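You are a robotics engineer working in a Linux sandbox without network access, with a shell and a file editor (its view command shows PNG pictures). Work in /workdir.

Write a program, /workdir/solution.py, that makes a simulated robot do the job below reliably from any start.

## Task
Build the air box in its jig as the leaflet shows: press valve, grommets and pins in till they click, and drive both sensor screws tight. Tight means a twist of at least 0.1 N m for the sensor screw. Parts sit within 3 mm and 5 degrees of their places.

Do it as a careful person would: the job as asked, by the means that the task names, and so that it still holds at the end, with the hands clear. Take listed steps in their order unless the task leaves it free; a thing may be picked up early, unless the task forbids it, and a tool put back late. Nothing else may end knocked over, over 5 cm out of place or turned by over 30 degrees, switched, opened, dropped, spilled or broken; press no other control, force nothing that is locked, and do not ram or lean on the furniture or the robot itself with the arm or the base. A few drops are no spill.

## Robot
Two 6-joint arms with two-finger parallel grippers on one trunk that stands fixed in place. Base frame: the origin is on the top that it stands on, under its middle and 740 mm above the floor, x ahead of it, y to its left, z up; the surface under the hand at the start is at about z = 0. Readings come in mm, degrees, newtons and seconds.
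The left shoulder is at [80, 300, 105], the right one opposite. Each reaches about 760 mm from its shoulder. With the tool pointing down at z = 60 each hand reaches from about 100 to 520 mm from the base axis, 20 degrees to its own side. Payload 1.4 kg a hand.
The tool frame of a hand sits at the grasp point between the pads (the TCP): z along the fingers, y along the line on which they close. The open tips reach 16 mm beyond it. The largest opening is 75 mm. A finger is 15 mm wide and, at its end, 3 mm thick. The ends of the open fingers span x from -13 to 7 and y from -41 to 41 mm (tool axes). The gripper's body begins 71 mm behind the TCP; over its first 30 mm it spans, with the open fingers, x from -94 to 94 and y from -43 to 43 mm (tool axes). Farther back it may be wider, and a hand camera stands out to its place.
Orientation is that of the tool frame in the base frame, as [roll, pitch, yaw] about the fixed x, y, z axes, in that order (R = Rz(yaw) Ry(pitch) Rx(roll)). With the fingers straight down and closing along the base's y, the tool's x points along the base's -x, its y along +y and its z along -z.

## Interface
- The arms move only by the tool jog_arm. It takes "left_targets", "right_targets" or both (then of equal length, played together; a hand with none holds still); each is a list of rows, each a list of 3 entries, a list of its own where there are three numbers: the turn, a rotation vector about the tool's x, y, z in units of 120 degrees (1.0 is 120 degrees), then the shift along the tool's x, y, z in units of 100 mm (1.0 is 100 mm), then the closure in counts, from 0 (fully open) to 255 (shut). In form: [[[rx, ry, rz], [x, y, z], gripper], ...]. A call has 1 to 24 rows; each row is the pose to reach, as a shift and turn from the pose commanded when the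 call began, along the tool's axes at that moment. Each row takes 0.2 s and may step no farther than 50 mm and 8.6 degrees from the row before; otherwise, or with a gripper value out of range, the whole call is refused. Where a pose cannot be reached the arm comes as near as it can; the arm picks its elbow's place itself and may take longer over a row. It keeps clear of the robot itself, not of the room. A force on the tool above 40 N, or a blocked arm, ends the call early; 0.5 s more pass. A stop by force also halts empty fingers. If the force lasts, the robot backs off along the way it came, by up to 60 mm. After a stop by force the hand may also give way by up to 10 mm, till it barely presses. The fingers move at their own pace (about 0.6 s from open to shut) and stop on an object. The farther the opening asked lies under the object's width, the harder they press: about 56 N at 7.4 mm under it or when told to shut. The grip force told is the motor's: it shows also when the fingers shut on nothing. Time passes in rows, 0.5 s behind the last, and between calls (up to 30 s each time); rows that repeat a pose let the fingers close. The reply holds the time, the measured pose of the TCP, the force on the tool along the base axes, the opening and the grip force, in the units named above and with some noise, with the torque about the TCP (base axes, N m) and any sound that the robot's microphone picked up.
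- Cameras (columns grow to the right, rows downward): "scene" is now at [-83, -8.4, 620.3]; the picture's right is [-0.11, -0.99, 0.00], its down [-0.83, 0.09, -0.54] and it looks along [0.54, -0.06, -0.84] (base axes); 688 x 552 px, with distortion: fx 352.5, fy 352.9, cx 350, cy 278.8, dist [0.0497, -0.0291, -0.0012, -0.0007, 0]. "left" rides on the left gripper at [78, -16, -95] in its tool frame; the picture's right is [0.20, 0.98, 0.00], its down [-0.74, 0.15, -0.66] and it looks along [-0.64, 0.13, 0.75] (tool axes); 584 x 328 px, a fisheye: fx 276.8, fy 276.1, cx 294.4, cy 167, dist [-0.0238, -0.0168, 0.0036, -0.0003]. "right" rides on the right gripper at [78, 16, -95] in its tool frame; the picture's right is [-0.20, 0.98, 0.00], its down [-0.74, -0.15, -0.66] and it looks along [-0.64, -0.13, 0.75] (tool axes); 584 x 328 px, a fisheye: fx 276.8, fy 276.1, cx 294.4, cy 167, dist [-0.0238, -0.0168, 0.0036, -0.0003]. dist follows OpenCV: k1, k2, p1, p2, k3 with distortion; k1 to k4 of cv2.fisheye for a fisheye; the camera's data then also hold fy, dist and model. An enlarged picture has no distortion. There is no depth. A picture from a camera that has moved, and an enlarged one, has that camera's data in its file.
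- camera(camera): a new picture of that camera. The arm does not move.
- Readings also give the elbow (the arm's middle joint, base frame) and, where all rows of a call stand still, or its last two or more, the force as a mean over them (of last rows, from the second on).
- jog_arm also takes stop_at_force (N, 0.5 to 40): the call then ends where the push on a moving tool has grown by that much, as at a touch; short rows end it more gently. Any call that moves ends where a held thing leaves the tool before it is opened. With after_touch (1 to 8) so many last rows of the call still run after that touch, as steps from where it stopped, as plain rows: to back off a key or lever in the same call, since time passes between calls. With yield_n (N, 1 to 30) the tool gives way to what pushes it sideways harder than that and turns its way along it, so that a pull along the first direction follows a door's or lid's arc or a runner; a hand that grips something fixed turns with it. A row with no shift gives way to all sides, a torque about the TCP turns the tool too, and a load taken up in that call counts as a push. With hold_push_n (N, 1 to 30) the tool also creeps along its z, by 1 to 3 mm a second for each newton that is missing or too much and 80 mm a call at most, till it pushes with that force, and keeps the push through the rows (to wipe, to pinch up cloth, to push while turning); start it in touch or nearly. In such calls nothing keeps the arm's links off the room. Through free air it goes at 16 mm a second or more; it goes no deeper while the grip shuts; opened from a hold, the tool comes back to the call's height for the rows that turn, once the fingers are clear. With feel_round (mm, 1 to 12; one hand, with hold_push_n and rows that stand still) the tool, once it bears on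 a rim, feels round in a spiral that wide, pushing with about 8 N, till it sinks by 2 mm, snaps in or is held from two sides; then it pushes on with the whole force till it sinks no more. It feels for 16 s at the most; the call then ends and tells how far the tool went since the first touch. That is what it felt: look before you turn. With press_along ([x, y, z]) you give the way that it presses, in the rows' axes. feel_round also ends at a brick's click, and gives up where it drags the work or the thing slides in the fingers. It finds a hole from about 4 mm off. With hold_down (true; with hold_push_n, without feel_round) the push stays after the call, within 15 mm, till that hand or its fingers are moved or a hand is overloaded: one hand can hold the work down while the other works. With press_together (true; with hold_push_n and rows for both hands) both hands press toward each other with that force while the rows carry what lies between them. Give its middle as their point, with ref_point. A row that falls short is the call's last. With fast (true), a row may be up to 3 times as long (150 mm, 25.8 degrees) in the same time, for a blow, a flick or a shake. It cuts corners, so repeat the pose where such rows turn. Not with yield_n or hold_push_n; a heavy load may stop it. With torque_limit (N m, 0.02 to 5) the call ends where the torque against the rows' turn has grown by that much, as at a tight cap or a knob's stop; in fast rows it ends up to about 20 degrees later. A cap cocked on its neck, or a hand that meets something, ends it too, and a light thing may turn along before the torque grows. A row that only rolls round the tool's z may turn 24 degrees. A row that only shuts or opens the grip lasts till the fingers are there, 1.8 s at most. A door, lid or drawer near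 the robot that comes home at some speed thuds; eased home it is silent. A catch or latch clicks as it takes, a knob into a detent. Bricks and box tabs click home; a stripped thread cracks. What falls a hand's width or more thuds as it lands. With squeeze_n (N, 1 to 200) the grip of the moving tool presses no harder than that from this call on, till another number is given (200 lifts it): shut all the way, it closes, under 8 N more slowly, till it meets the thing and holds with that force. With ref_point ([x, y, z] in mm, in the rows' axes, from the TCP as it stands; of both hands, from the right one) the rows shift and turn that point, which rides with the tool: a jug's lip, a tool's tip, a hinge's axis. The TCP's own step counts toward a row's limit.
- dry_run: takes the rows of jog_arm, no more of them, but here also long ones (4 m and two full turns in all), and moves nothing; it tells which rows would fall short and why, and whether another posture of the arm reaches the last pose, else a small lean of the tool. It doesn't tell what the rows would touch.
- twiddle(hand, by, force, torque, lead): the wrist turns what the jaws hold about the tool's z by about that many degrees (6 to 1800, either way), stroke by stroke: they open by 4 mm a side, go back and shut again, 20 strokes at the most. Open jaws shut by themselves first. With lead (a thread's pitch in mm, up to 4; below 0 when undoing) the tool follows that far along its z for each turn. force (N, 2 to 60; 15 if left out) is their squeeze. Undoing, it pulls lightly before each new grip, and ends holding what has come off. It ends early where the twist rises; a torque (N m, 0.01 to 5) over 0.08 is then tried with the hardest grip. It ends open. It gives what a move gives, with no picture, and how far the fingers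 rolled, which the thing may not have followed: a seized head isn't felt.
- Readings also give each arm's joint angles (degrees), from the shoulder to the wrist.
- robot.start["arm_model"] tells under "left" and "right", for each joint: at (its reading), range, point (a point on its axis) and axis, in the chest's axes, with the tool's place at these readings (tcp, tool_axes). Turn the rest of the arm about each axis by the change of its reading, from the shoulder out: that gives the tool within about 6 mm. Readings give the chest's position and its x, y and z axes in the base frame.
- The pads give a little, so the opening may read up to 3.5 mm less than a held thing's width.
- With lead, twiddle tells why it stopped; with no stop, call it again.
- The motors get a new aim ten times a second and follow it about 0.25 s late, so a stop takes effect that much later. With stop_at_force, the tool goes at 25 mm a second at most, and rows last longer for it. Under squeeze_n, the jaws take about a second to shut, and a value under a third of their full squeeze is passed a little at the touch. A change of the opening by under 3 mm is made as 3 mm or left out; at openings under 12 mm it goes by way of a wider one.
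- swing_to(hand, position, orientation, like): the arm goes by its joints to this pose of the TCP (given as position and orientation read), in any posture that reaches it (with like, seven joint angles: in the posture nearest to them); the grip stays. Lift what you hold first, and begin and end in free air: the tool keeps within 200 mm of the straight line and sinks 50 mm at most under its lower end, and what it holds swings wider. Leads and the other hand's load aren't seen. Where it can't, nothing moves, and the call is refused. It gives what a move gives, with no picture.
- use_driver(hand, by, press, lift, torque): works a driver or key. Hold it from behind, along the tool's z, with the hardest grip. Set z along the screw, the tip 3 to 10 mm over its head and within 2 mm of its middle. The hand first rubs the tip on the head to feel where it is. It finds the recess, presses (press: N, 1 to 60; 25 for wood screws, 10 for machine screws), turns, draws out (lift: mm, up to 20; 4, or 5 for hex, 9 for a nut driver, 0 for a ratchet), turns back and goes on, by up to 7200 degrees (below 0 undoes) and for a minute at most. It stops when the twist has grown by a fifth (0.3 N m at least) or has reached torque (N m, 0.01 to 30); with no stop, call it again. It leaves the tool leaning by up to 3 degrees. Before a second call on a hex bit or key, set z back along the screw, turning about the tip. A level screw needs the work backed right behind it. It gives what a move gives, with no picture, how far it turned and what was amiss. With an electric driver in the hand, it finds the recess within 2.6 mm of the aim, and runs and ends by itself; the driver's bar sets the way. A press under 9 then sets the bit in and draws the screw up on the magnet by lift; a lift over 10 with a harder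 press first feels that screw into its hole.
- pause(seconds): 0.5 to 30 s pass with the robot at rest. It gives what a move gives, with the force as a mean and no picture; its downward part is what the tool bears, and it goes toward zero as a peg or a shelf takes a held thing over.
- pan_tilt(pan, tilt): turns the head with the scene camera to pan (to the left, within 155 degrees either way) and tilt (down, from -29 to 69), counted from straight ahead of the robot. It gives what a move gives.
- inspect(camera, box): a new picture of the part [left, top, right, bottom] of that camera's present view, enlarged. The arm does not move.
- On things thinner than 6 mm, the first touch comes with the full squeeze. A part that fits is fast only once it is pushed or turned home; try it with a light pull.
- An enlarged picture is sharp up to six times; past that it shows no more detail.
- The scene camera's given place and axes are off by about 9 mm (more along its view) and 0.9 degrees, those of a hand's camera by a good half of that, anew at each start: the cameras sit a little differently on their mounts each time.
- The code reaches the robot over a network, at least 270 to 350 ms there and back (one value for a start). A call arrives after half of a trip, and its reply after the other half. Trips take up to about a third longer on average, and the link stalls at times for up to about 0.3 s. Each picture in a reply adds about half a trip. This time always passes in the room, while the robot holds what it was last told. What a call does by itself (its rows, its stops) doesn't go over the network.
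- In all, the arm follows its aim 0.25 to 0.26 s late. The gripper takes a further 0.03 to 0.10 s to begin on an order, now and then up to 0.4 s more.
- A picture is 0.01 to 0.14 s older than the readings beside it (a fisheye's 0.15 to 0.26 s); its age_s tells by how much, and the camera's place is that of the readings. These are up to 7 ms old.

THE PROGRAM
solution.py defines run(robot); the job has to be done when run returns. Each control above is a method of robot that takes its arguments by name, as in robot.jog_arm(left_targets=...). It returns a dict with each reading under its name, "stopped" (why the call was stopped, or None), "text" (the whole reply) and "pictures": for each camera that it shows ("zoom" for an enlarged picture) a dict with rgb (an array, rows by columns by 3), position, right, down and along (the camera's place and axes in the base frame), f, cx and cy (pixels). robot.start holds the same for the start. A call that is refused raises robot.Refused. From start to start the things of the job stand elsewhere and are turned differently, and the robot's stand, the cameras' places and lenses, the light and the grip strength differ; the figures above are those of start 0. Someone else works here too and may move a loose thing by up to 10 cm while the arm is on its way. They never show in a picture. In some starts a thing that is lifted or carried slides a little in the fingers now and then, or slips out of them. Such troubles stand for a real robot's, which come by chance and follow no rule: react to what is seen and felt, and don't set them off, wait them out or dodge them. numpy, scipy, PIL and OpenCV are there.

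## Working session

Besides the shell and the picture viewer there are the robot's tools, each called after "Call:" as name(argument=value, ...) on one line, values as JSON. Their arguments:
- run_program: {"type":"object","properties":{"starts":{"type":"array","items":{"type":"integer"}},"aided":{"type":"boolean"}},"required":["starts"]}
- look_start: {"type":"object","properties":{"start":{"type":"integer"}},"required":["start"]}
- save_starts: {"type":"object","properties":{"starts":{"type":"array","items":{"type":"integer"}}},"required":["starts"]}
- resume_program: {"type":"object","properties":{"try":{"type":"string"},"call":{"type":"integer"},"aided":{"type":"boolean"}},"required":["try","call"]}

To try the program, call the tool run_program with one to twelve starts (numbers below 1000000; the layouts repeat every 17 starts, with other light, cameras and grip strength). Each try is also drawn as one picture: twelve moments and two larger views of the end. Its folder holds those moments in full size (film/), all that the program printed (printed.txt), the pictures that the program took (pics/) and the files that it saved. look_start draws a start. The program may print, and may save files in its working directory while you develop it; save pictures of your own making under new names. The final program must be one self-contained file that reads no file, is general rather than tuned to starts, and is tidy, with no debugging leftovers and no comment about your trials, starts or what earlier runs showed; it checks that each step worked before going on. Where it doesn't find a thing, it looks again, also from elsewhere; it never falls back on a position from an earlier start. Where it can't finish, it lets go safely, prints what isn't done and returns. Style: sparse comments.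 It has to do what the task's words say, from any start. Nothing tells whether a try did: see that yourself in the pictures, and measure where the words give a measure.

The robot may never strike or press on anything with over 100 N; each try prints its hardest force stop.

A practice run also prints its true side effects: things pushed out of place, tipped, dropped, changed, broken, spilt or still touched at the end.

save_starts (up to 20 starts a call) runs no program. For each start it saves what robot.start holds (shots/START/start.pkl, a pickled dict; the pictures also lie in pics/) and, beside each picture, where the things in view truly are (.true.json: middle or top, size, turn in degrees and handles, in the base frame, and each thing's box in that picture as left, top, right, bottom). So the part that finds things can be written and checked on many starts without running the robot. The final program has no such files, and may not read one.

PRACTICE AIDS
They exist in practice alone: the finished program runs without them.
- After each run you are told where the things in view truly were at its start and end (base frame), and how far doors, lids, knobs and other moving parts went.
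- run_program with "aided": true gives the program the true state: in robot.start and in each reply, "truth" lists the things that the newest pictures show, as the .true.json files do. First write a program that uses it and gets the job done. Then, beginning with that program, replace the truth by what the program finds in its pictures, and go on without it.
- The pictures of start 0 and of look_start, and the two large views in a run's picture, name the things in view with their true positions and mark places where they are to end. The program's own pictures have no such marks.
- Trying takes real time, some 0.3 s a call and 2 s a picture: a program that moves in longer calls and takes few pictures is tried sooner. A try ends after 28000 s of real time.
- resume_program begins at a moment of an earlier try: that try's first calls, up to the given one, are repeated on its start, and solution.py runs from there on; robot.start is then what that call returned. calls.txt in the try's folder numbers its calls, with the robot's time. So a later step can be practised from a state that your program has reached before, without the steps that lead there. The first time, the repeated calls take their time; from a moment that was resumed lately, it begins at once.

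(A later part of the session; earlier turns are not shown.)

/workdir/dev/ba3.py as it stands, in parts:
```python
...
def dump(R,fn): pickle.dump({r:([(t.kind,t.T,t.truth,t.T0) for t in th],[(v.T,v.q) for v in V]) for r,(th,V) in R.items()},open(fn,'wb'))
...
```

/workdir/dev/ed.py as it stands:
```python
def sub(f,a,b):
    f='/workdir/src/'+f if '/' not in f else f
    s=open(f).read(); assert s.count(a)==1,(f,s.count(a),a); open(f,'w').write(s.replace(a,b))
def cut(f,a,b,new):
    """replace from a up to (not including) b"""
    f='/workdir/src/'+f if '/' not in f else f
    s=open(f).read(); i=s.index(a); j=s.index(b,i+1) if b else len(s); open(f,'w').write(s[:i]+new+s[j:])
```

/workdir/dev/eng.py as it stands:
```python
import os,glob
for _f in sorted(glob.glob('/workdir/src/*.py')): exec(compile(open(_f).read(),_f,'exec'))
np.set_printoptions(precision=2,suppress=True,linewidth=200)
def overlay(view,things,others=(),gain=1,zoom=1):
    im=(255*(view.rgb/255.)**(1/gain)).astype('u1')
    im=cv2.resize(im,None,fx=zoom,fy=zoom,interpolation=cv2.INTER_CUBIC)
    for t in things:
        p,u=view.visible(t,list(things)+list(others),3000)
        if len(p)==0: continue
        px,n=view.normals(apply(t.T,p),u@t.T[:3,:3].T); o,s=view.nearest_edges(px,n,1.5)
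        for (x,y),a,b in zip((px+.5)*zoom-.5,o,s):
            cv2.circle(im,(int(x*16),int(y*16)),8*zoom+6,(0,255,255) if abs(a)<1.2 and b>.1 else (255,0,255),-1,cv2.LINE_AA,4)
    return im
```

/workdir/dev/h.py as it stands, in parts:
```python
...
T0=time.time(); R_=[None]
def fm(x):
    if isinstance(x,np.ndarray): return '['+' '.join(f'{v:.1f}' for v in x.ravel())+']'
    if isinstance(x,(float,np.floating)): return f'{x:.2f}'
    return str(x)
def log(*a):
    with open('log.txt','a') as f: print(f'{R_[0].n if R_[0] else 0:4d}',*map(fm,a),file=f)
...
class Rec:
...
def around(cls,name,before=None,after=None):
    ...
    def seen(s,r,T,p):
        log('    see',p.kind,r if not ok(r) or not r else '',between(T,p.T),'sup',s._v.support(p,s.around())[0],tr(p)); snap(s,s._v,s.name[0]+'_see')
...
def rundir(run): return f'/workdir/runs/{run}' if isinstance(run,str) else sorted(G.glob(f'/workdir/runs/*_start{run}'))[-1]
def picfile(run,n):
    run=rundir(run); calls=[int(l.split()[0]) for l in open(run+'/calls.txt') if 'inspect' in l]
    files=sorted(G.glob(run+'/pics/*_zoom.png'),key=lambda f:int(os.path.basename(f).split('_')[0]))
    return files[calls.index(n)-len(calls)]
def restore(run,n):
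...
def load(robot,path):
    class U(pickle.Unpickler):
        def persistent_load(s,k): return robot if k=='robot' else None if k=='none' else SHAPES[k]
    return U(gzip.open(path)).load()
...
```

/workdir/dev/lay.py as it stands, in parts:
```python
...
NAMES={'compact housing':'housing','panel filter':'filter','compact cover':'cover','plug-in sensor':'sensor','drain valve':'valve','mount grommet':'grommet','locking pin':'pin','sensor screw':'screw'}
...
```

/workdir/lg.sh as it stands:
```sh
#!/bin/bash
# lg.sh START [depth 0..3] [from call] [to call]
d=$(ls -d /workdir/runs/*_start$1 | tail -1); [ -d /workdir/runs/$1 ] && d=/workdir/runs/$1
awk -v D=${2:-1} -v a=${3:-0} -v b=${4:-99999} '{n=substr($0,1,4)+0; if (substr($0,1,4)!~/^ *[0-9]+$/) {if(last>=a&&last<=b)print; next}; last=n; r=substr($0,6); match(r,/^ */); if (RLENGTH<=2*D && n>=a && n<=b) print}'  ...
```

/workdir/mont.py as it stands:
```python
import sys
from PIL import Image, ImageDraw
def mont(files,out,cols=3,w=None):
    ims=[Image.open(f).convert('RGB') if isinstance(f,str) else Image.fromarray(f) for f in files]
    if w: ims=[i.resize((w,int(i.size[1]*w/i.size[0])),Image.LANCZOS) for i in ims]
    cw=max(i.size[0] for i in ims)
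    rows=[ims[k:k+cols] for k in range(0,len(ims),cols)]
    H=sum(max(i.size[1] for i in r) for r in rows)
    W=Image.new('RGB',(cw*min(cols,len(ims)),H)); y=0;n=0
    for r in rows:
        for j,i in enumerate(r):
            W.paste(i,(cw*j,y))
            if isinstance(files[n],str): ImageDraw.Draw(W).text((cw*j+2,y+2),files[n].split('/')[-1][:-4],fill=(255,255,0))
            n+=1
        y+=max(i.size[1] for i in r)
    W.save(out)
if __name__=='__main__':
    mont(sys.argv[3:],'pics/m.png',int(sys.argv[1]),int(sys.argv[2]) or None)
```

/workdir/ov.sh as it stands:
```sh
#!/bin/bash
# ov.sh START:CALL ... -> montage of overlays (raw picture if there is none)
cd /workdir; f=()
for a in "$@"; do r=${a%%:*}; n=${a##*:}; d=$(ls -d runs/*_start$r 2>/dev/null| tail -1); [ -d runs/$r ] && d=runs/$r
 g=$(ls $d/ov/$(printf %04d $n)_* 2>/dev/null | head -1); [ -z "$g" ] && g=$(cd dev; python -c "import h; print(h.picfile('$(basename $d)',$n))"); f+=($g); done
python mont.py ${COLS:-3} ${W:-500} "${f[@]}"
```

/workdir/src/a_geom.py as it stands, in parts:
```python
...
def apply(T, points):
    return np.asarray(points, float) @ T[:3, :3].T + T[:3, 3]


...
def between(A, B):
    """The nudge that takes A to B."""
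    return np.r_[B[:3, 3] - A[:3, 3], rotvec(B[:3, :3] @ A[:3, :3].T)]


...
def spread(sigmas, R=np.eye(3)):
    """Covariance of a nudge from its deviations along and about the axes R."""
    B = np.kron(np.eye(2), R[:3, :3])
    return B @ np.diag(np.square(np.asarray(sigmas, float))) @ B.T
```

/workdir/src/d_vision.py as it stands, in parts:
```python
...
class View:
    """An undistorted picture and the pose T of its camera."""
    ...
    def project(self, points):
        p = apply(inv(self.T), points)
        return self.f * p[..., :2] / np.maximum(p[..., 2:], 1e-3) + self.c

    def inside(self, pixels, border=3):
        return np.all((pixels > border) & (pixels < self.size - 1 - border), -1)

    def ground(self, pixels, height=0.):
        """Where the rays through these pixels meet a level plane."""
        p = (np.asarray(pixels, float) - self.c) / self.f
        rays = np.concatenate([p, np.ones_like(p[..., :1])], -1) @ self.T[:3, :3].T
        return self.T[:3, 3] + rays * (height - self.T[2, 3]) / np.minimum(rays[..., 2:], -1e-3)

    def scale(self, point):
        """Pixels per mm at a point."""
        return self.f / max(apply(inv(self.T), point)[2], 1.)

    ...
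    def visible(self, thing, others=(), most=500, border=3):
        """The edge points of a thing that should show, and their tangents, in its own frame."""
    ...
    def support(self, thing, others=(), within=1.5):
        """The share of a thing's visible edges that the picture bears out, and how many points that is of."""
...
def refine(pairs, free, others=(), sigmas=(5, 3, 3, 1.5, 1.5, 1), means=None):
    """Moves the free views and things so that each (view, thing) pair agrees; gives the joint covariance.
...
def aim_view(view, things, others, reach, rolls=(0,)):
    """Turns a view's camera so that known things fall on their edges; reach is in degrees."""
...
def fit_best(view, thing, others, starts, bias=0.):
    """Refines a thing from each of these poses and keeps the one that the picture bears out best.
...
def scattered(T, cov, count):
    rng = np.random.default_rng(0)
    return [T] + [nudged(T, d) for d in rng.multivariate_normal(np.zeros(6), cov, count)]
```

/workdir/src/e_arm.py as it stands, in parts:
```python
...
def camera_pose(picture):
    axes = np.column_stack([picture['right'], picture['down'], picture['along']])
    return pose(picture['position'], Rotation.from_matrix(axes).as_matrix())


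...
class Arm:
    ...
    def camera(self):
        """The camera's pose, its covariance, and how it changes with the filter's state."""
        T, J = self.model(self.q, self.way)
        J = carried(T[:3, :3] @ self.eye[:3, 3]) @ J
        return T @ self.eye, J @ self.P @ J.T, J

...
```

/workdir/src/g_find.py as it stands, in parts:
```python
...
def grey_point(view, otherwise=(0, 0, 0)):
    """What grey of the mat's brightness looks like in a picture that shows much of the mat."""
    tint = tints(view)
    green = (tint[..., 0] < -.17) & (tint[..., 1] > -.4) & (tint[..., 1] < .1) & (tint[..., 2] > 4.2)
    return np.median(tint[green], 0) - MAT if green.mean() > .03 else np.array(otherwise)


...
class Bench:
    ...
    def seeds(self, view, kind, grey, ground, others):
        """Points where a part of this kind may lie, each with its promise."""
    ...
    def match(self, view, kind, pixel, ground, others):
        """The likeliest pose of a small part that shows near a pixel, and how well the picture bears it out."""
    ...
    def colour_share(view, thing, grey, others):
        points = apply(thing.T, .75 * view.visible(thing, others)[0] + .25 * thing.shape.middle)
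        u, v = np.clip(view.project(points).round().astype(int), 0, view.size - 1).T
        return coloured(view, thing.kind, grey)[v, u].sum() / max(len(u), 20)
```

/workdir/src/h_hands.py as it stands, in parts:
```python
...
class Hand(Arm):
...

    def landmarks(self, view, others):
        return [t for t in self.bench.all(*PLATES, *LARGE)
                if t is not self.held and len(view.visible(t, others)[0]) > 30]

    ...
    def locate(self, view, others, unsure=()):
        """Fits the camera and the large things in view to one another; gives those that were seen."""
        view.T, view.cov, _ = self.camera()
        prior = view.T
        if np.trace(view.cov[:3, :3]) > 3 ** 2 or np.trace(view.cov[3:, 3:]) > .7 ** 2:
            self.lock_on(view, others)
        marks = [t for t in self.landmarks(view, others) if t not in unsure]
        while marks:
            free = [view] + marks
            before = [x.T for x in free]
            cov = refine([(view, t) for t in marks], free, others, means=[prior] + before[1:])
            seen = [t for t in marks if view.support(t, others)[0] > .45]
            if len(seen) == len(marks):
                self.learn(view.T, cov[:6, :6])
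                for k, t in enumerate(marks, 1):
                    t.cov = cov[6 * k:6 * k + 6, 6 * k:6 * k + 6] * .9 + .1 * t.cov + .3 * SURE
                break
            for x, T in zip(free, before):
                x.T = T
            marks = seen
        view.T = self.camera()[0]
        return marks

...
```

View /workdir/pics/m.png

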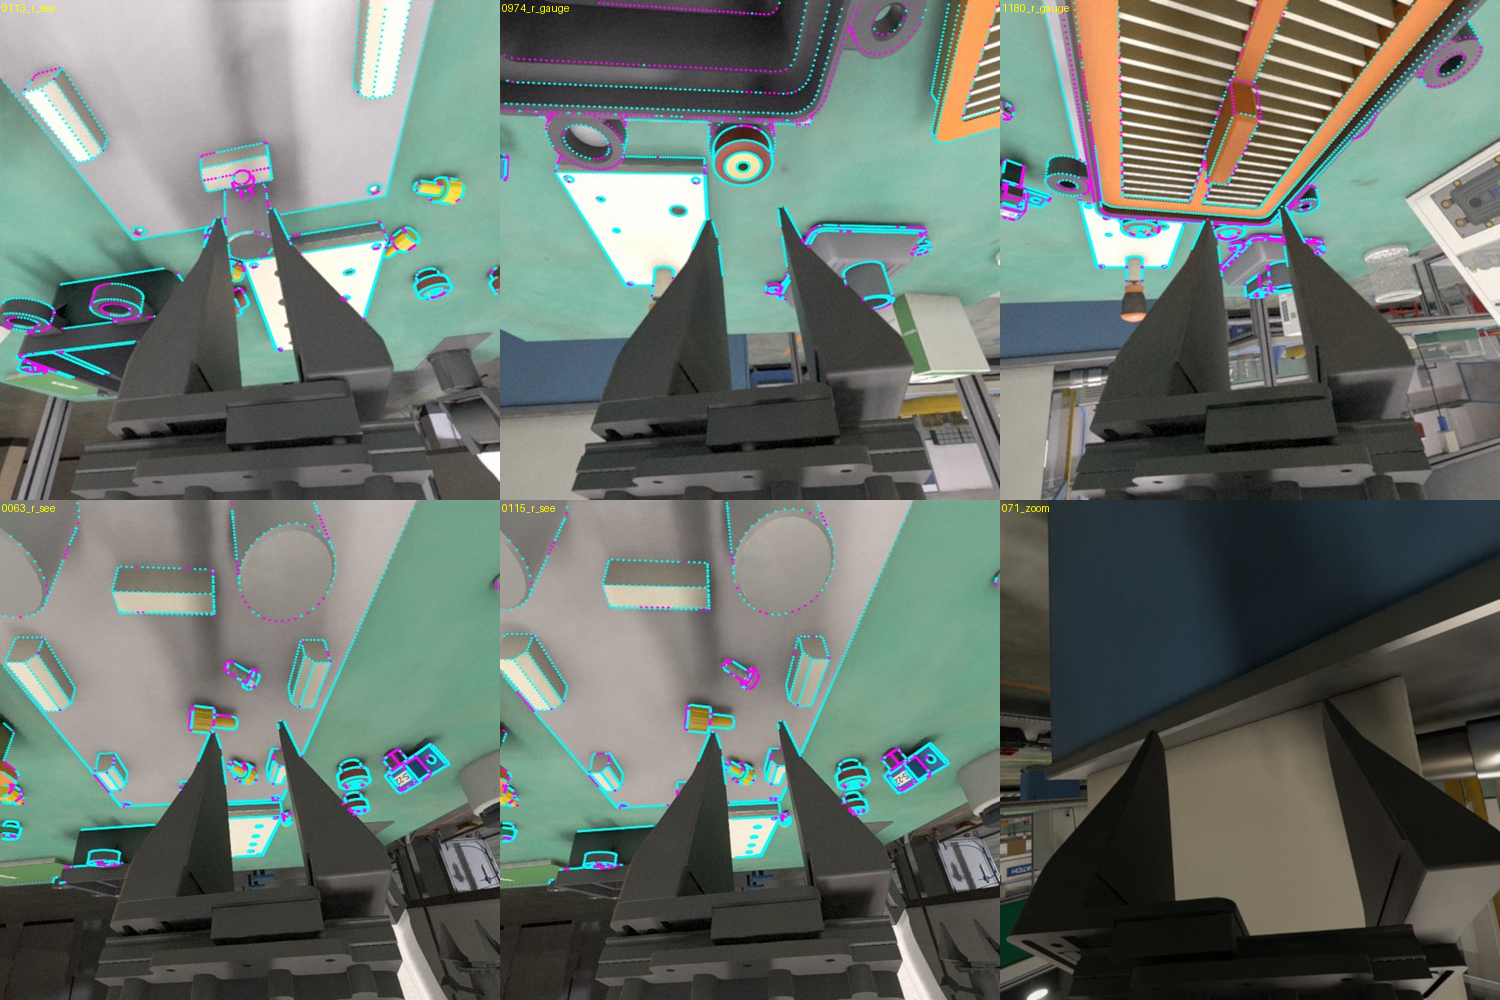

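```bash
cd /workdir; ./lg.sh 106 3 946 1024 | grep -v settle; COLS=2 W=800 ./ov.sh 106:989 106:1024
```

```text
 946     grip [-0.1 -0.1 -1.1 0.3 0.2 0.2] sup 0.98 w 28.00 TRUE-est [0.8 1.6 -0.5] tilt 0/1
 946       locate r [0.0 0.0 0.0 0.0 0.0 0.0]
 946   insert grommet tilt 0
 950     grip [0.2 0.0 -0.5 0.1 -1.2 0.1] sup 0.97 w 28.00 TRUE-est [-1.2 -0.4 -0.4] tilt 0/1
 950       locate r [0.3 -0.2 -0.9 -0.0 0.2 -0.1] jig0.91 fil0.85 hou0.85
 955     grip [0.0 -0.0 0.2 -0.1 1.3 -0.1] sup 0.98 w 28.00 TRUE-est [-0.8 1.0 0.5] tilt 1/2
 955       locate r [-0.1 0.5 0.1 0.1 0.0 0.0] jig0.80 fil0.82 hou0.82
 961     grip [-0.0 0.0 0.2 -0.1 0.4 -0.1] sup 0.90 w 28.00 TRUE-est [-1.1 -0.8 1.3] tilt 1/1
 961       locate r [-0.0 -0.4 -0.0 -0.0 0.0 -0.0] jig0.96 fil0.80 hou0.83
 963     enter True [0.6 0.1 2.0 0.9 -0.6 -0.3] 
 969     press 30 False [0.7 0.3 1.4 0.4 0.0 -0.2] 
 974       locate r [-0.3 -0.4 0.2 0.1 -0.0 -0.0] jig0.81 sta0.94 fil0.94 hou0.69 cov0.70
 974     gauge grommet [-0.1 -0.1 2.9 0.7 -0.2 0.0] sup 0.95 TRUE-est [-0.8 -0.6 -0.5] tilt 0/1
 974   push_down right grommet 28
 978       locate r [0.4 1.0 0.0 0.1 -0.2 0.1] jig0.80 sta0.60 fil0.87 hou0.77
 984     TEXT ['heard: snap'] 
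 985     press 28 True [0.1 0.7 -0.9 0.3 0.0 -0.1] heard: snap
 989       locate r [-0.2 0.5 0.0 -0.1 0.1 -0.1] fil0.68 hou0.61
 989     gauge grommet [-0.3 0.6 2.6 -1.4 -0.0 -0.0] sup 0.94 TRUE-est [-0.5 -0.2 -2.2] tilt 0/1
 989   push_down right grommet 36
 992       locate r [0.0 -0.9 -0.4 -0.1 -0.1 -0.2] jig0.94 sta0.93 fil0.94 hou0.65 cov0.76
1002     press 36 False [-1.2 0.3 -2.6 0.1 0.6 -0.0] 
1006       locate r [-0.3 0.0 0.6 0.2 0.0 0.1] jig0.85 sta0.93 fil0.93 hou0.78 cov0.73
1006     gauge grommet [0.1 -0.1 0.9 0.3 0.2 0.0] sup 0.97 TRUE-est [-0.9 0.7 -0.6] tilt 0/0
1006   push_down right grommet 44
1009       locate r [-0.6 -0.1 -0.3 -0.0 0.0 -0.1] jig0.93 sta0.93 fil0.88 hou0.68 cov0.67
1020     press 44 False [-0.9 -0.0 -0.9 0.2 0.2 -0.1] 
1024       locate r [0.1 -0.0 0.2 0.1 -0.0 0.1] jig0.84 sta0.94 fil0.87 hou0.75 cov0.66
1024     gauge grommet [-0.0 -0.1 0.9 0.3 -0.0 0.0] sup 0.96 TRUE-est [-1.0 0.7 -0.7] tilt 0/0
1024 !! Setback: the grommet is not home
1024    at persist fit secure
1024   recover
```

View /workdir/pics/m.png

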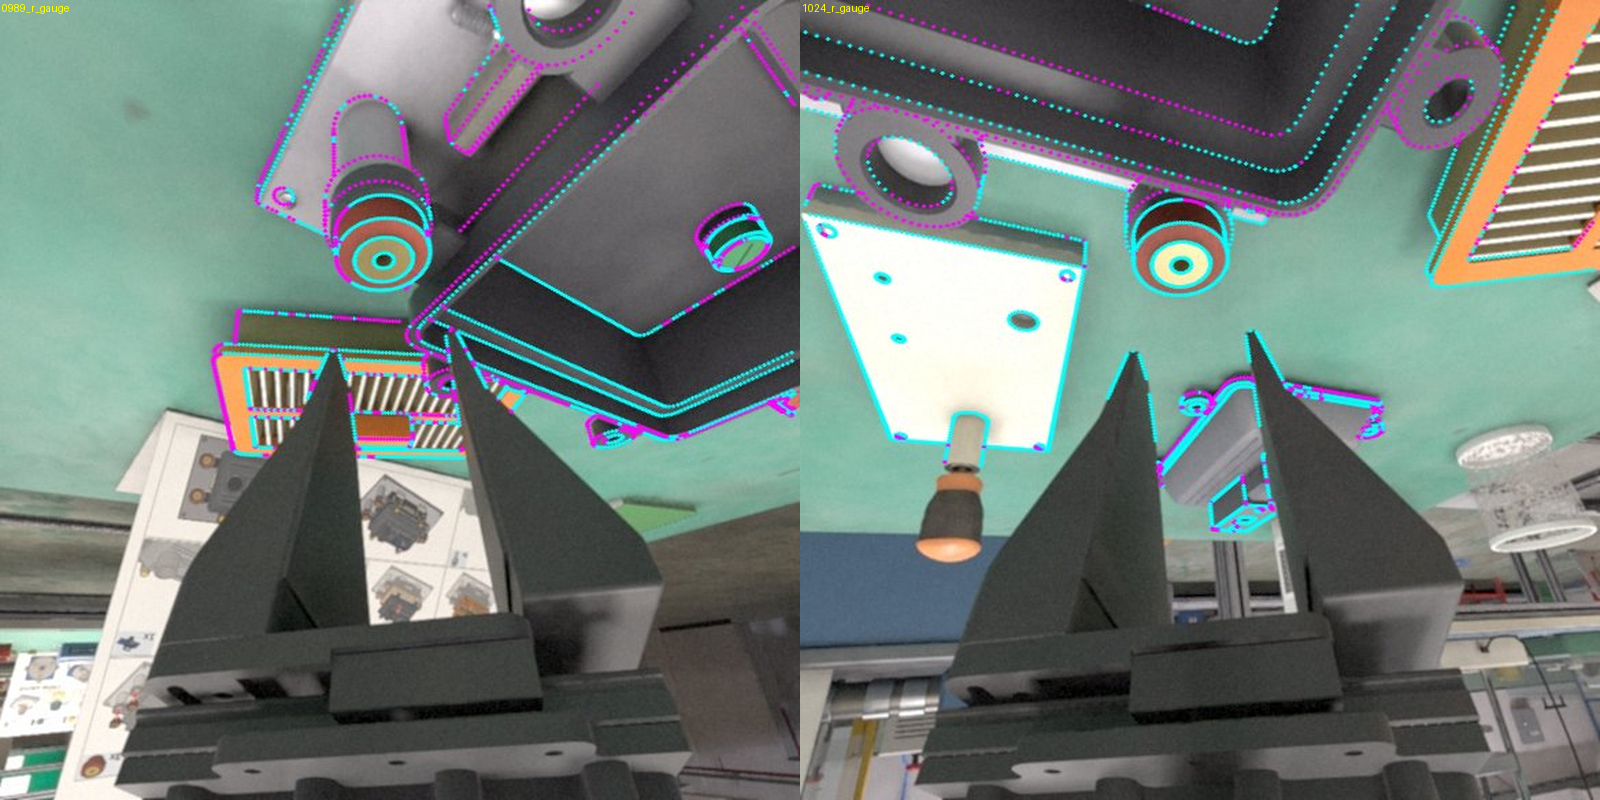

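```bash
cd /workdir/dev; cat > q.py <<'E'
from h import *
run=rundir(int(sys.argv[1])); a,b=int(sys.argv[2]),int(sys.argv[3]); kind=sys.argv[4]
L=[l for l in open(run+'/log.txt') if l[:4].strip().isdigit()]
last=None
for l in L:
    n=int(l[:4])
    if not a<=n<=b: continue
    if ' grip ' in l or ' gauge ' in l: last=n
    if ' enter ' in l or ' gauge ' in l:
        d=pickle.load(open(f'{run}/st/{last:04d}.pkl','rb'))
        t=[t for t in d['truth'] if NAMES.get(t['name'])==kind]; H=[t for t in d['truth'] if 'housing' in t['name']][0]
        est=[T for k,T,c,f in d['things'] if k=='housing'][0]
        print(n,[x['centre'] for x in t],'hole est',fm(apply(est,(*BOSS,12))),H['centre'],H['yaw'],l[5:].strip()[:70])
E
python q.py 106 213 886 valve
```

```text
241 [[321.0, -259.0, 36.0]] hole est [321.9 -261.0 23.7] [337.0, -301.0, 47.0] -90.0 enter False [0.6 0.3 5.3 -0.4 -0.7 0.1]
246 [[323.0, -259.0, 37.0]] hole est [322.0 -261.0 23.8] [337.0, -301.0, 47.0] -90.0 enter False [-0.1 0.3 5.3 -0.5 0.9 -0.6]
272 [[324.0, -260.0, 38.0]] hole est [322.0 -261.0 24.0] [337.0, -301.0, 47.0] -90.0 enter False [0.1 0.3 4.8 -0.5 2.0 2.4]
281 [[323.0, -258.0, 35.0]] hole est [321.9 -260.9 23.8] [337.0, -301.0, 47.0] -90.0 enter False [1.5 0.4 6.5 -0.3 0.7 -0.4]
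301 [[324.0, -259.0, 38.0]] hole est [321.9 -260.8 23.8] [337.0, -301.0, 47.0] -90.0 enter False [0.0 0.2 5.2 -1.6 1.4 0.0]
306 [[322.0, -259.0, 37.0]] hole est [321.8 -260.7 23.8] [337.0, -300.0, 47.0] -90.0 enter False [0.2 -0.2 6.0 -0.5 1.6 0.0]
311 [[324.0, -260.0, 37.0]] hole est [321.9 -260.5 23.8] [337.0, -300.0, 47.0] -90.0 enter False [-0.5 -0.0 5.2 -0.1 0.3 2.6]
317 [[321.0, -257.0, 38.0]] hole est [321.7 -260.5 23.8] [337.0, -300.0, 47.0] -90.0 enter False [0.2 0.2 6.2 -0.0 -0.3 -0.0]
323 [[322.0, -259.0, 38.0]] hole est [321.8 -260.4 23.9] [337.0, -300.0, 47.0] -90.0 enter False [0.7 0.4 5.1 -0.1 0.1 1.0]
331 [[324.0, -257.0, 39.0]] hole est [321.7 -260.4 23.7] [337.0, -300.0, 47.0] -90.0 enter False [0.8 0.3 6.5 0.0 1.0 -1.5]
406 [[323.0, -260.0, 36.0]] hole est [321.8 -260.4 23.5] [337.0, -300.0, 47.0] -90.0 enter False [0.2 0.0 5.4 -0.9 0.9 0.2]
414 [[322.0, -259.0, 36.0]] hole est [321.8 -260.5 23.6] [337.0, -300.0, 47.0] -90.0 enter False [-0.1 -0.1 5.2 0.3 -0.8 0.1]
421 [[323.0, -260.0, 38.0]] hole est [321.8 -260.5 23.7] [337.0, -300.0, 47.0] -90.0 enter False [0.5 -0.3 5.0 0.2 0.5 1.0]
427 [[322.0, -259.0, 38.0]] hole est [321.8 -260.5 23.6] [337.0, -300.0, 47.0] -90.0 enter False [-0.3 -0.1 5.4 -0.3 0.6 -0.1]
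432 [[323.0, -259.0, 37.0]] hole est [321.5 -260.2 23.6] [337.0, -300.0, 47.0] -90.0 enter False [0.4 0.1 5.1 -0.0 0.8 1.2]
437 [[322.0, -259.0, 36.0]] hole est [321.5 -260.1 23.7] [337.0, -300.0, 47.0] -90.0 enter False [1.4 0.2 4.9 -0.2 1.1 0.2]
443 [[324.0, -260.0, 37.0]] hole est [321.6 -260.1 23.7] [336.0, -300.0, 47.0] -90.0 enter False [0.2 0.3 6.0 0.1 -0.7 1.3]
457 [[320.0, -259.0, 38.0]] hole est [321.1 -260.5 23.6] [336.0, -300.0, 47.0] -90.0 enter False [0.5 -0.1 5.5 -0.4 0.2 1.5]
463 [[320.0, -261.0, 38.0]] hole est [320.8 -260.4 23.6] [336.0, -300.0, 47.0] -90.0 enter False [0.9 0.6 5.1 0.2 -0.4 1.8]
474 [[322.0, -258.0, 39.0]] hole est [321.0 -260.2 23.7] [336.0, -299.0, 47.0] -90.0 enter False [-0.9 -0.1 4.9 -0.5 0.5 0.9]
558 [[321.0, -258.0, 36.0]] hole est [321.2 -259.5 23.9] [337.0, -299.0, 47.0] -91.0 enter False [0.6 0.3 4.9 -0.7 -0.1 1.8]
580 [[320.0, -258.0, 37.0]] hole est [320.7 -259.5 23.8] [336.0, -299.0, 47.0] -90.0 enter False [0.4 0.3 5.5 -0.7 1.1 1.3]
594 [[320.0, -259.0, 37.0]] hole est [320.7 -259.4 23.8] [336.0, -299.0, 47.0] -90.0 enter False [0.4 0.6 5.6 -0.0 -0.2 1.3]
611 [[319.0, -257.0, 36.0]] hole est [320.3 -259.3 23.8] [336.0, -299.0, 47.0] -90.0 enter False [1.3 0.3 5.0 -2.2 0.2 -0.8]
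634 [[321.0, -259.0, 35.0]] hole est [320.6 -259.3 23.8] [337.0, -300.0, 47.0] -90.0 enter False [-0.2 0.1 5.3 -0.4 -0.4 -3.0]
650 [[319.0, -260.0, 37.0]] hole est [320.4 -259.7 23.6] [337.0, -300.0, 47.0] -90.0 enter False [0.9 0.1 5.3 0.0 1.0 0.3]
670 [[321.0, -260.0, 36.0]] hole est [320.1 -259.3 23.7] [336.0, -299.0, 47.0] -90.0 enter False [0.1 0.0 5.6 0.1 -0.3 1.2]
687 [[318.0, -258.0, 37.0]] hole est [320.1 -259.7 23.6] [336.0, -299.0, 47.0] -90.0 enter False [-0.2 0.2 6.1 -0.7 -0.8 -0.1]
703 [[318.0, -260.0, 36.0]] hole est [320.0 -259.4 23.8] [336.0, -299.0, 47.0] -90.0 enter False [0.1 0.1 6.3 0.6 -0.4 0.7]
719 [[321.0, -257.0, 36.0]] hole est [320.0 -259.3 23.8] [336.0, -299.0, 47.0] -90.0 enter False [0.2 0.2 6.2 -0.3 -0.1 0.2]
800 [[319.0, -259.0, 36.0]] hole est [319.9 -259.1 23.7] [336.0, -299.0, 47.0] -90.0 enter False [0.2 -0.1 5.5 0.4 -0.2 4.0]
814 [[320.0, -259.0, 36.0]] hole est [319.9 -258.8 23.7] [336.0, -299.0, 47.0] -90.0 enter False [0.3 -0.6 5.9 -0.2 -0.5 -0.9]
831 [[320.0, -260.0, 36.0]] hole est [320.1 -259.2 23.6] [336.0, -299.0, 47.0] -90.0 enter False [0.9 0.8 5.0 -0.3 0.6 2.0]
846 [[319.0, -260.0, 36.0]] hole est [319.7 -259.5 23.7] [336.0, -301.0, 47.0] -90.0 enter False [0.3 0.1 5.3 0.1 -0.2 -0.4]
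860 [[320.0, -260.0, 37.0]] hole est [319.7 -259.5 23.7] [336.0, -300.0, 47.0] -90.0 enter False [0.9 0.4 5.5 -0.6 0.7 -0.3]
877 [[319.0, -259.0, 37.0]] hole est [320.2 -259.2 23.7] [336.0, -299.0, 47.0] -90.0 enter True [1.4 -0.1 4.1 -0.0 -0.6 0.2]
885 [[320.0, -259.0, 26.0]] hole est [320.2 -258.9 23.7] [336.0, -299.0, 47.0] -90.0 gauge valve [0.0 -0.0 0.5 0.1 -0.1 -0.0] sup 0.74 TRUE-est [-0.2 -0.1 
```

```bash
cd /workdir/dev; cat > q.py <<'E'
from h import *
ims=[]
for n in (989,1024,1180,1206):
    h,v=restore(106,n); o=h.around(); H=h.bench.one('housing'); T0=H.T; C0=v.T
    print(n,'cam sd',fm(np.sqrt(np.diag(v.cov))),'housing sd',fm(np.sqrt(np.diag(H.cov))))
    for t in h.landmarks(v,o):
        T=t.T; s0=v.support(t,o); cov=t.cov; t.cov=spread((3,3,3,.5,.5,.7))
        s=fit_best(v,t,o,scattered(T,.3*t.cov,14))
        p,_=v.visible(t,o); c=p.mean(0)
        print('   ',t.kind,fm(np.array(s0)*(100,1)),'->',fm(s),fm(apply(t.T,c)-apply(T,c)),fm(between(T,t.T)[3:]),'dist',round(norm(apply(T,c)-v.T[:3,3])))
    ims.append(overlay(v,h.landmarks(v,o),o,1.4))
import mont; mont.mont(ims[:2],'/workdir/pics/m.png',2,800)
E
python q.py
```

```text
989 cam sd [0.7 0.7 0.7 0.1 0.1 0.1] housing sd [0.3 0.3 0.2 0.1 0.1 0.1]
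    jig [26.1 188.0] -> 0.75 [1.0 2.6 0.0] [0.5 -0.3 0.2] dist 207
    filter [62.6 336.0] -> 0.84 [1.8 2.7 -1.0] [0.0 -0.4 0.2] dist 307
    housing [49.9 505.0] -> 0.82 [0.5 2.1 0.5] [0.1 0.2 0.4] dist 236
1024 cam sd [0.6 0.6 0.6 0.1 0.1 0.1] housing sd [0.3 0.2 0.2 0.1 0.1 0.1]
    jig [82.0 62.0] -> 0.88 [0.1 2.2 -2.8] [0.5 -0.4 0.3] dist 216
    stand [84.8 522.0] -> 0.95 [-0.5 -0.7 0.1] [-0.1 0.1 -0.2] dist 309
    filter [89.0 249.0] -> 0.86 [-1.2 0.0 0.8] [0.1 -0.1 -0.2] dist 240
    housing [78.4 555.0] -> 0.71 [0.3 -0.3 -1.0] [-0.6 0.4 -0.3] dist 141
    cover [69.5 422.0] -> 0.72 [0.9 -0.9 -0.7] [-0.2 -0.1 -0.2] dist 401
1180 cam sd [0.7 0.7 0.7 0.1 0.1 0.1] housing sd [0.3 0.3 0.3 0.1 0.1 0.1]
    jig [52.1 48.0] -> 1.00 [-0.8 1.0 0.0] [0.1 -0.1 0.0] dist 257
    stand [90.3 388.0] -> 0.92 [-0.4 0.5 0.0] [-0.0 -0.2 0.2] dist 454
    filter [61.1 447.0] -> 0.83 [-0.5 -1.5 0.2] [-0.0 -0.5 0.1] dist 185
    housing [48.5 301.0] -> 0.63 [0.1 -0.5 -0.4] [-0.1 0.4 -0.1] dist 192
    cover [56.7 448.0] -> 0.66 [1.9 -0.9 0.2] [0.0 -0.1 -0.4] dist 528
1206 cam sd [0.7 0.7 0.7 0.1 0.1 0.1] housing sd [0.3 0.3 0.3 0.1 0.1 0.1]
    jig [98.0 50.0] -> 1.00 [-0.5 1.5 -0.6] [0.1 -0.2 -0.1] dist 253
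    stand [91.3 372.0] -> 0.93 [-0.7 2.0 0.4] [0.1 -0.0 -0.0] dist 452
    filter [59.8 449.0] -> 0.82 [-0.4 -1.1 -0.8] [0.1 -0.3 0.0] dist 180
    housing [53.8 293.0] -> 0.61 [0.0 -0.4 -0.5] [-0.1 0.3 -0.2] dist 187
    cover [65.0 442.0] -> 0.66 [1.3 -1.1 -0.3] [0.1 -0.1 -0.4] dist 526
```

View /workdir/pics/m.png

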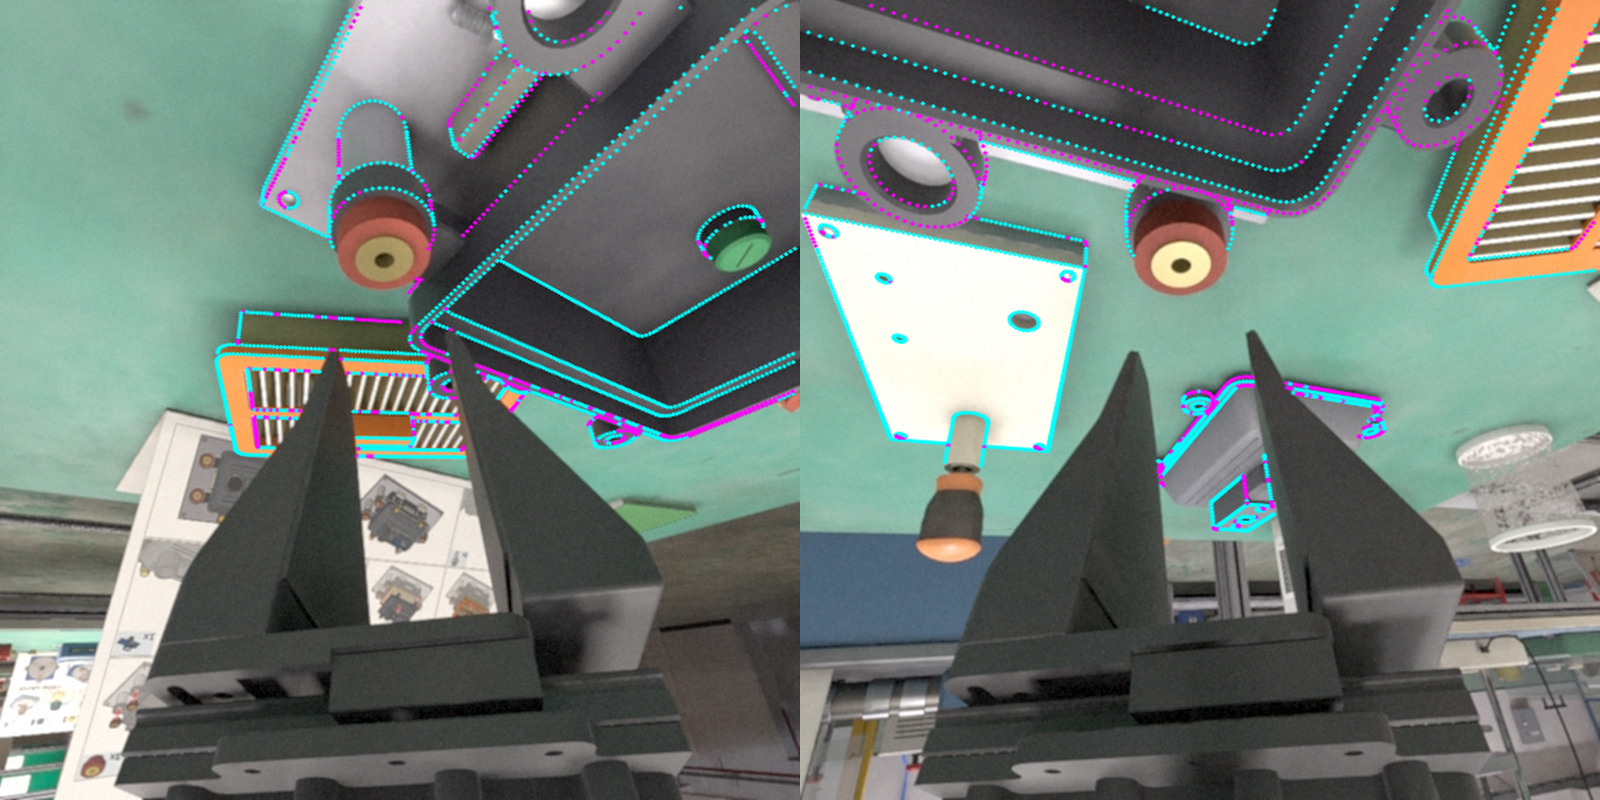

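```bash
cd /workdir/dev; cat > e.py <<'E'
from ed import *
cut('h_hands.py','    def landmarks(self','        while marks:',
'''    def landmarks(self, view, others, unsure=()):
        return [t for t in self.bench.all(*PLATES, *LARGE)
                if t is not self.held and t not in unsure and len(view.visible(t, others)[0]) > 30]

    def lock_on(self, view, others, unsure):
        """Brings the camera near to its true pose, from several starts unless one of them fits well."""
        start, results = view.T, []
        view.cov = view.cov + spread((1.5, 1.5, 1.5, .25, .25, .25))
        doubt = math.sqrt(np.linalg.eigvalsh(view.cov[3:, 3:]).max())
        for k, view.T in enumerate([start] + scattered(start, .6 * view.cov, 8)):
            marks = self.landmarks(view, others, unsure)
            if marks:
                if k:
                    aim_view(view, marks, others, 4 * doubt + .5, np.linspace(-2, 2, 5) * min(doubt, 2.5))
                refine([(view, t) for t in marks], [view], others, (8, 5, 5, 3, 3, 1.5)[2 * (doubt < .7):] + (1.5,), [start])
                scores = np.array([view.support(t, others, 1.5 + (doubt > .7)) for t in marks])
                results.append((np.average(scores[:, 0], weights=scores[:, 1] + 1) + .02 * (k == 0), view.T))
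            if not results or max(r[0] for r in results) > (.65 if k > 1 else .72 if k else .85):
                break
        view.T = max(results, key=lambda r: r[0])[1] if results else start

    def locate(self, view, others, unsure=()):
        """Fits the camera and the large things in view to one another; gives those that were seen."""
        view.T, view.cov, _ = self.camera()
        prior = view.T
        self.lock_on(view, others, unsure)
        if self.calibrated:
            self.P[self.LOCAL, self.LOCAL] += np.diag(between(prior, view.T) ** 2) / 2
        view.cov, marks = self.camera()[1], self.landmarks(view, others, unsure)
''')
E
cp -r ../src /tmp/src_old; python e.py
cat > q.py <<'E'
from h import *
out=[]
for run,step in ((106,4),(102,5),(109,7)):
  for f in sorted(G.glob(rundir(run)+'/st/*.pkl'))[10::step]:
    n=int(f[-8:-4]); h,v=restore(run,n); h.calibrated=True; o=h.around(); T=v.T; t0=time.process_time()
    marks=h.landmarks(v,o)
    if not marks: continue
    h.locate(v,o); dt=time.process_time()-t0
    sc=np.array([v.support(t,o) for t in marks]); out.append((run,n,np.average(sc[:,0],weights=sc[:,1]+1),norm(between(T,v.T)[:3]),dt))
pickle.dump(out,open(sys.argv[1],'wb'))
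E
sed "s#/workdir/src/#'+os.environ.get('SRC','/workdir/src')+'/#" -i eng.py; head -3 eng.py
(SRC=/tmp/src_old python q.py /tmp/o.pkl & python q.py /tmp/n.pkl; wait)
python - <<'E'
import pickle,numpy as np
np.set_printoptions(precision=2,suppress=True)
o,n=(np.array(pickle.load(open(f,'rb'))) for f in('/tmp/o.pkl','/tmp/n.pkl'))
print(len(o),o[:,2:].mean(0),n[:,2:].mean(0))
k=np.abs(o[:,2]-n[:,2])>.025; print(np.c_[o[k,:4],n[k,2:]]); print(n[n[:,2]<.68])
E
```

```text
import os,glob
for _f in sorted(glob.glob(''+os.environ.get('SRC','/workdir/src')+'/*.py')): exec(compile(open(_f).read(),_f,'exec'))
np.set_printoptions(precision=2,suppress=True,linewidth=200)
91 [0.75 0.45 0.12] [0.76 0.58 0.4 ]
[[ 106.    206.      0.91    0.65    0.93    1.24    0.16]
 [ 106.    408.      0.64    0.43    0.68    0.65    0.5 ]
 [ 106.    445.      0.57    0.55    0.69    1.62    1.11]
 [ 106.   1006.      0.83    0.66    0.8     0.51    0.28]
 [ 106.   1091.      0.94    0.87    0.91    1.38    0.2 ]
 [ 109.    318.      0.7     0.41    0.79    1.79    0.26]
 [ 109.    443.      0.31    0.09    0.67    1.18    0.72]
 [ 109.    704.      0.6     0.61    0.72    0.84    0.76]]
[[ 106.    229.      0.65    0.14    0.52]
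 [ 106.    295.      0.67    0.2     0.47]
 [ 106.    319.      0.68    0.34    0.45]
 [ 106.    330.      0.67    0.17    0.46]
 [ 106.    408.      0.68    0.65    0.5 ]
 [ 106.    459.      0.67    0.27    0.45]
 [ 106.    473.      0.63    0.18    0.56]
 [ 106.   1167.      0.65    0.62    0.46]
 [ 102.    365.      0.67    0.39    0.64]
 [ 109.    443.      0.67    1.18    0.72]
 [ 109.    470.      0.66    0.05    0.73]
 [ 109.    494.      0.66    0.61    0.74]
 [ 109.    520.      0.64    0.26    0.65]
 [ 109.    599.      0.67    0.19    0.74]
 [ 109.    642.      0.64    0.23    0.66]
 [ 109.    731.      0.64    0.29    0.76]
 [ 109.    759.      0.67    0.2     0.64]]
```

```bash
cd /workdir/dev; cat > q.py <<'E'
from h import *
import mont
ims=[]
for run,P,last in ((106,(323,-415,16),156),(109,(304,-151,16),217)):
  d=rundir(run); calls=[int(l.split()[0]) for l in open(d+'/calls.txt') if 'inspect' in l and int(l.split()[0])<=last]
  got=[]
  for n in calls:
    f=picfile(run,n); j=json.load(open(f[:-3]+'json'))
    st=f'{d}/st/{n:04d}.pkl'
    if os.path.exists(st): v=restore(run,n)[1]; tag='h'
    else: j['rgb']=cv2.imread(f)[...,::-1].copy(); v=View(j,camera_pose(j)@pickle.load(open('/tmp/m.pkl','rb'))[run] if os.path.exists('/tmp/m.pkl') else camera_pose(j)); tag='s'
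    px=v.project(np.array(P,float)); s=v.scale(np.array(P,float))
    if v.inside(px,10) and apply(inv(v.T),np.array(P,float))[2]>0 and s>1.2:
        r=int(35*s); im=cv2.getRectSubPix(v.rgb,(2*r,2*r),tuple(px)); im=cv2.resize(im,(260,260),interpolation=cv2.INTER_CUBIC)
        cv2.putText(im,f'{run} {tag}{n} {s:.1f}',(2,14),0,.5,(255,255,0)); got.append(im)
  ims+=got[:12]
mont.mont(ims,'/workdir/pics/m.png',6)
E
python - <<'E'
from h import *
class R: pass
pickle.dump({r:load(R,rundir(r)+'/cp/1.pkl')[0].bench.head.mount for r in (106,109)},open('/tmp/m.pkl','wb'))
E
python q.py
```

```text
(no output)
```

View /workdir/pics/m.png

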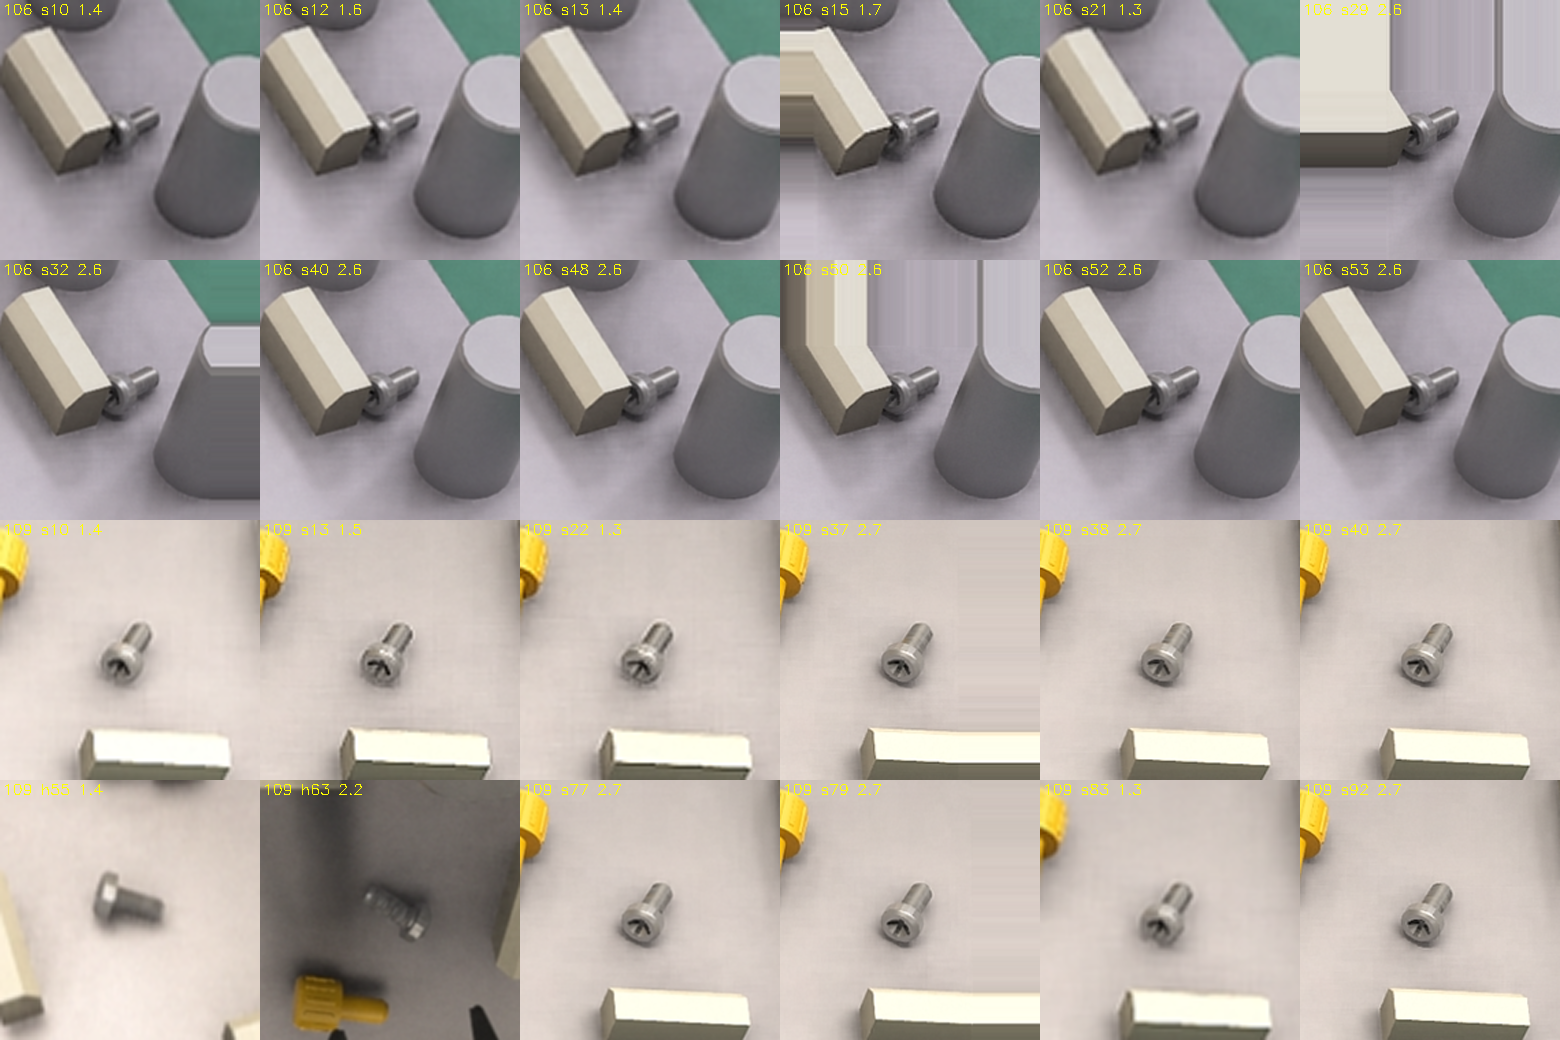

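```bash
cd /workdir/dev; cat fake.py fa.sh; cat > q.py <<'E'
from h import *
import mont
class R: pass
ims=[]
for run,P,ns in ((106,(323,-415,16),(32,48,53)),(109,(304,-151,16),(38,))):
  b=load(R,rundir(run)+'/cp/1.pkl')[0].bench; b.things=[t for t in b.things if t.kind!='screw']; P=np.array(P,float)
  for n in ns:
    f=picfile(run,n); j=json.load(open(f[:-3]+'json')); j['rgb']=cv2.imread(f)[...,::-1].copy(); v=View(j,camera_pose(j)@b.head.mount)
    g=b.ground(*b.all(*SMALL)); grey=grey_point(v)
    s,t=b.match(v,'screw',v.project(P),g,b.things)
    print(run,n,s,v.support(t,b.things),t.middle,t.T[:3,2],v.noise,b.colour_share(v,t,grey,b.things),[(round(a,2),p.round()) for a,p in sorted(b.seeds(v,'screw',grey,g,b.things),key=lambda s:-s[0])[:3]])
    im=overlay(v,[t],b.things,1,3); ims.append(cv2.getRectSubPix(im,(380,380),tuple(3*v.project(P))))
mont.mont(ims,'/workdir/pics/m.png',4)
E
python q.py
```

```text
"""offline stand-in for the robot's scene camera, from saved tiles"""
from lay import *
class Fake:
    def __init__(s,n):
        d=pickle.load(open(f'/workdir/mos/{n}.pkl','rb')); s.start=d['start']; s.n=n; s.calls=0
        s.truth=[]
        for t in d['truth']:
            if t not in s.truth: s.truth.append(t)
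        s.tiles=[(np.array(b,float),dict(p,rgb=cv2.imdecode(p['rgb'],1))) for b,p in d['tiles']]
        s.lens=s.start['pictures']['scene']
    def inspect(s,camera,box):
        s.calls+=1
        b=np.array(box,float); L=s.lens; wide=s.tiles[0][1]
        if b[2]-b[0]>600: return {'pictures':{'zoom':wide}}
        px=np.array([[b[0],b[1]],[b[2],b[3]]]); n=(px-(L['cx'],L['cy']))/L['f']
        f=688/(n[1,0]-n[0,0]); size=(688,int(f*(n[1,1]-n[0,1]))); c=-n[0]*f
        out=None
        for _,t in s.tiles:
            k=f/t['f']; src=t['rgb']
            if k<.7: src=cv2.GaussianBlur(src,(0,0),.35/k)
            M=np.array([[k,0,c[0]-.5-k*(t['cx']-.5)],[0,k,c[1]-.5-k*(t['cy']-.5)]])
            im=cv2.warpAffine(src,M,size,flags=cv2.INTER_LINEAR,borderMode=cv2.BORDER_REPLICATE)
            m=cv2.warpAffine(np.ones(src.shape[:2],'u1'),M,size,flags=cv2.INTER_NEAREST)>0
            out=im if out is None else np.where(m[...,None],im,out)
        return {'pictures':{'zoom':dict(wide,rgb=out,f=f,cx=c[0],cy=c[1])}}
cd /workdir/dev; export OPENBLAS_NUM_THREADS=1
(python3 f1.py 17 20 21 22 24 > /tmp/o1 2>&1 & python3 f1.py 25 29 30 31 33 > /tmp/o2 2>&1; wait; cat /tmp/o1 /tmp/o2 | sed -E 's/[a-z]{3} [01]\.[0-9], //g; s/ +/ /g' | cut -c1-330)
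106 32 0.6579468204292543 (0.6913337111473083, 81) [ 323.75 -415.83   16.69] [-0.29  0.93  0.21] 1.6447352170944214 1.0 [(np.float64(0.73), array([ 403., -438.,   17.])), (np.float64(0.57), array([ 373., -450.,    5.])), (np.float64(0.48), array([ 243., -186.,    5.]))]
106 48 0.6760872465153147 (0.7094777226448059, 80) [ 323.6  -415.76   16.7 ] [-0.31  0.93  0.21] 1.6051434874534607 1.0 [(np.float64(0.56), array([ 373., -450.,    5.])), (np.float64(0.51), array([ 239., -538.,    5.])), (np.float64(0.5), array([ 296., -450.,    5.]))]
106 53 0.6614513055718284 (0.6948332190513611, 85) [ 322.42 -415.93   16.69] [-0.11  0.97  0.21] 1.573251485824585 1.0 [(np.float64(0.72), array([ 204., -394.,    5.])), (np.float64(0.57), array([ 296., -450.,    5.])), (np.float64(0.53), array([ 195., -398.,    5.]))]
109 38 0.6941522662852625 (0.7273387908935547, 97) [ 304.81 -149.56   16.59] [-0.96  0.19  0.2 ] 1.2392826676368713 1.0 [(np.float64(0.68), array([ 300., -149.,   17.])), (np.float64(0.53), array([ 355., -203.,   17.])), (np.float64(0.46), array([ 414., -149.,   17.]))]
```

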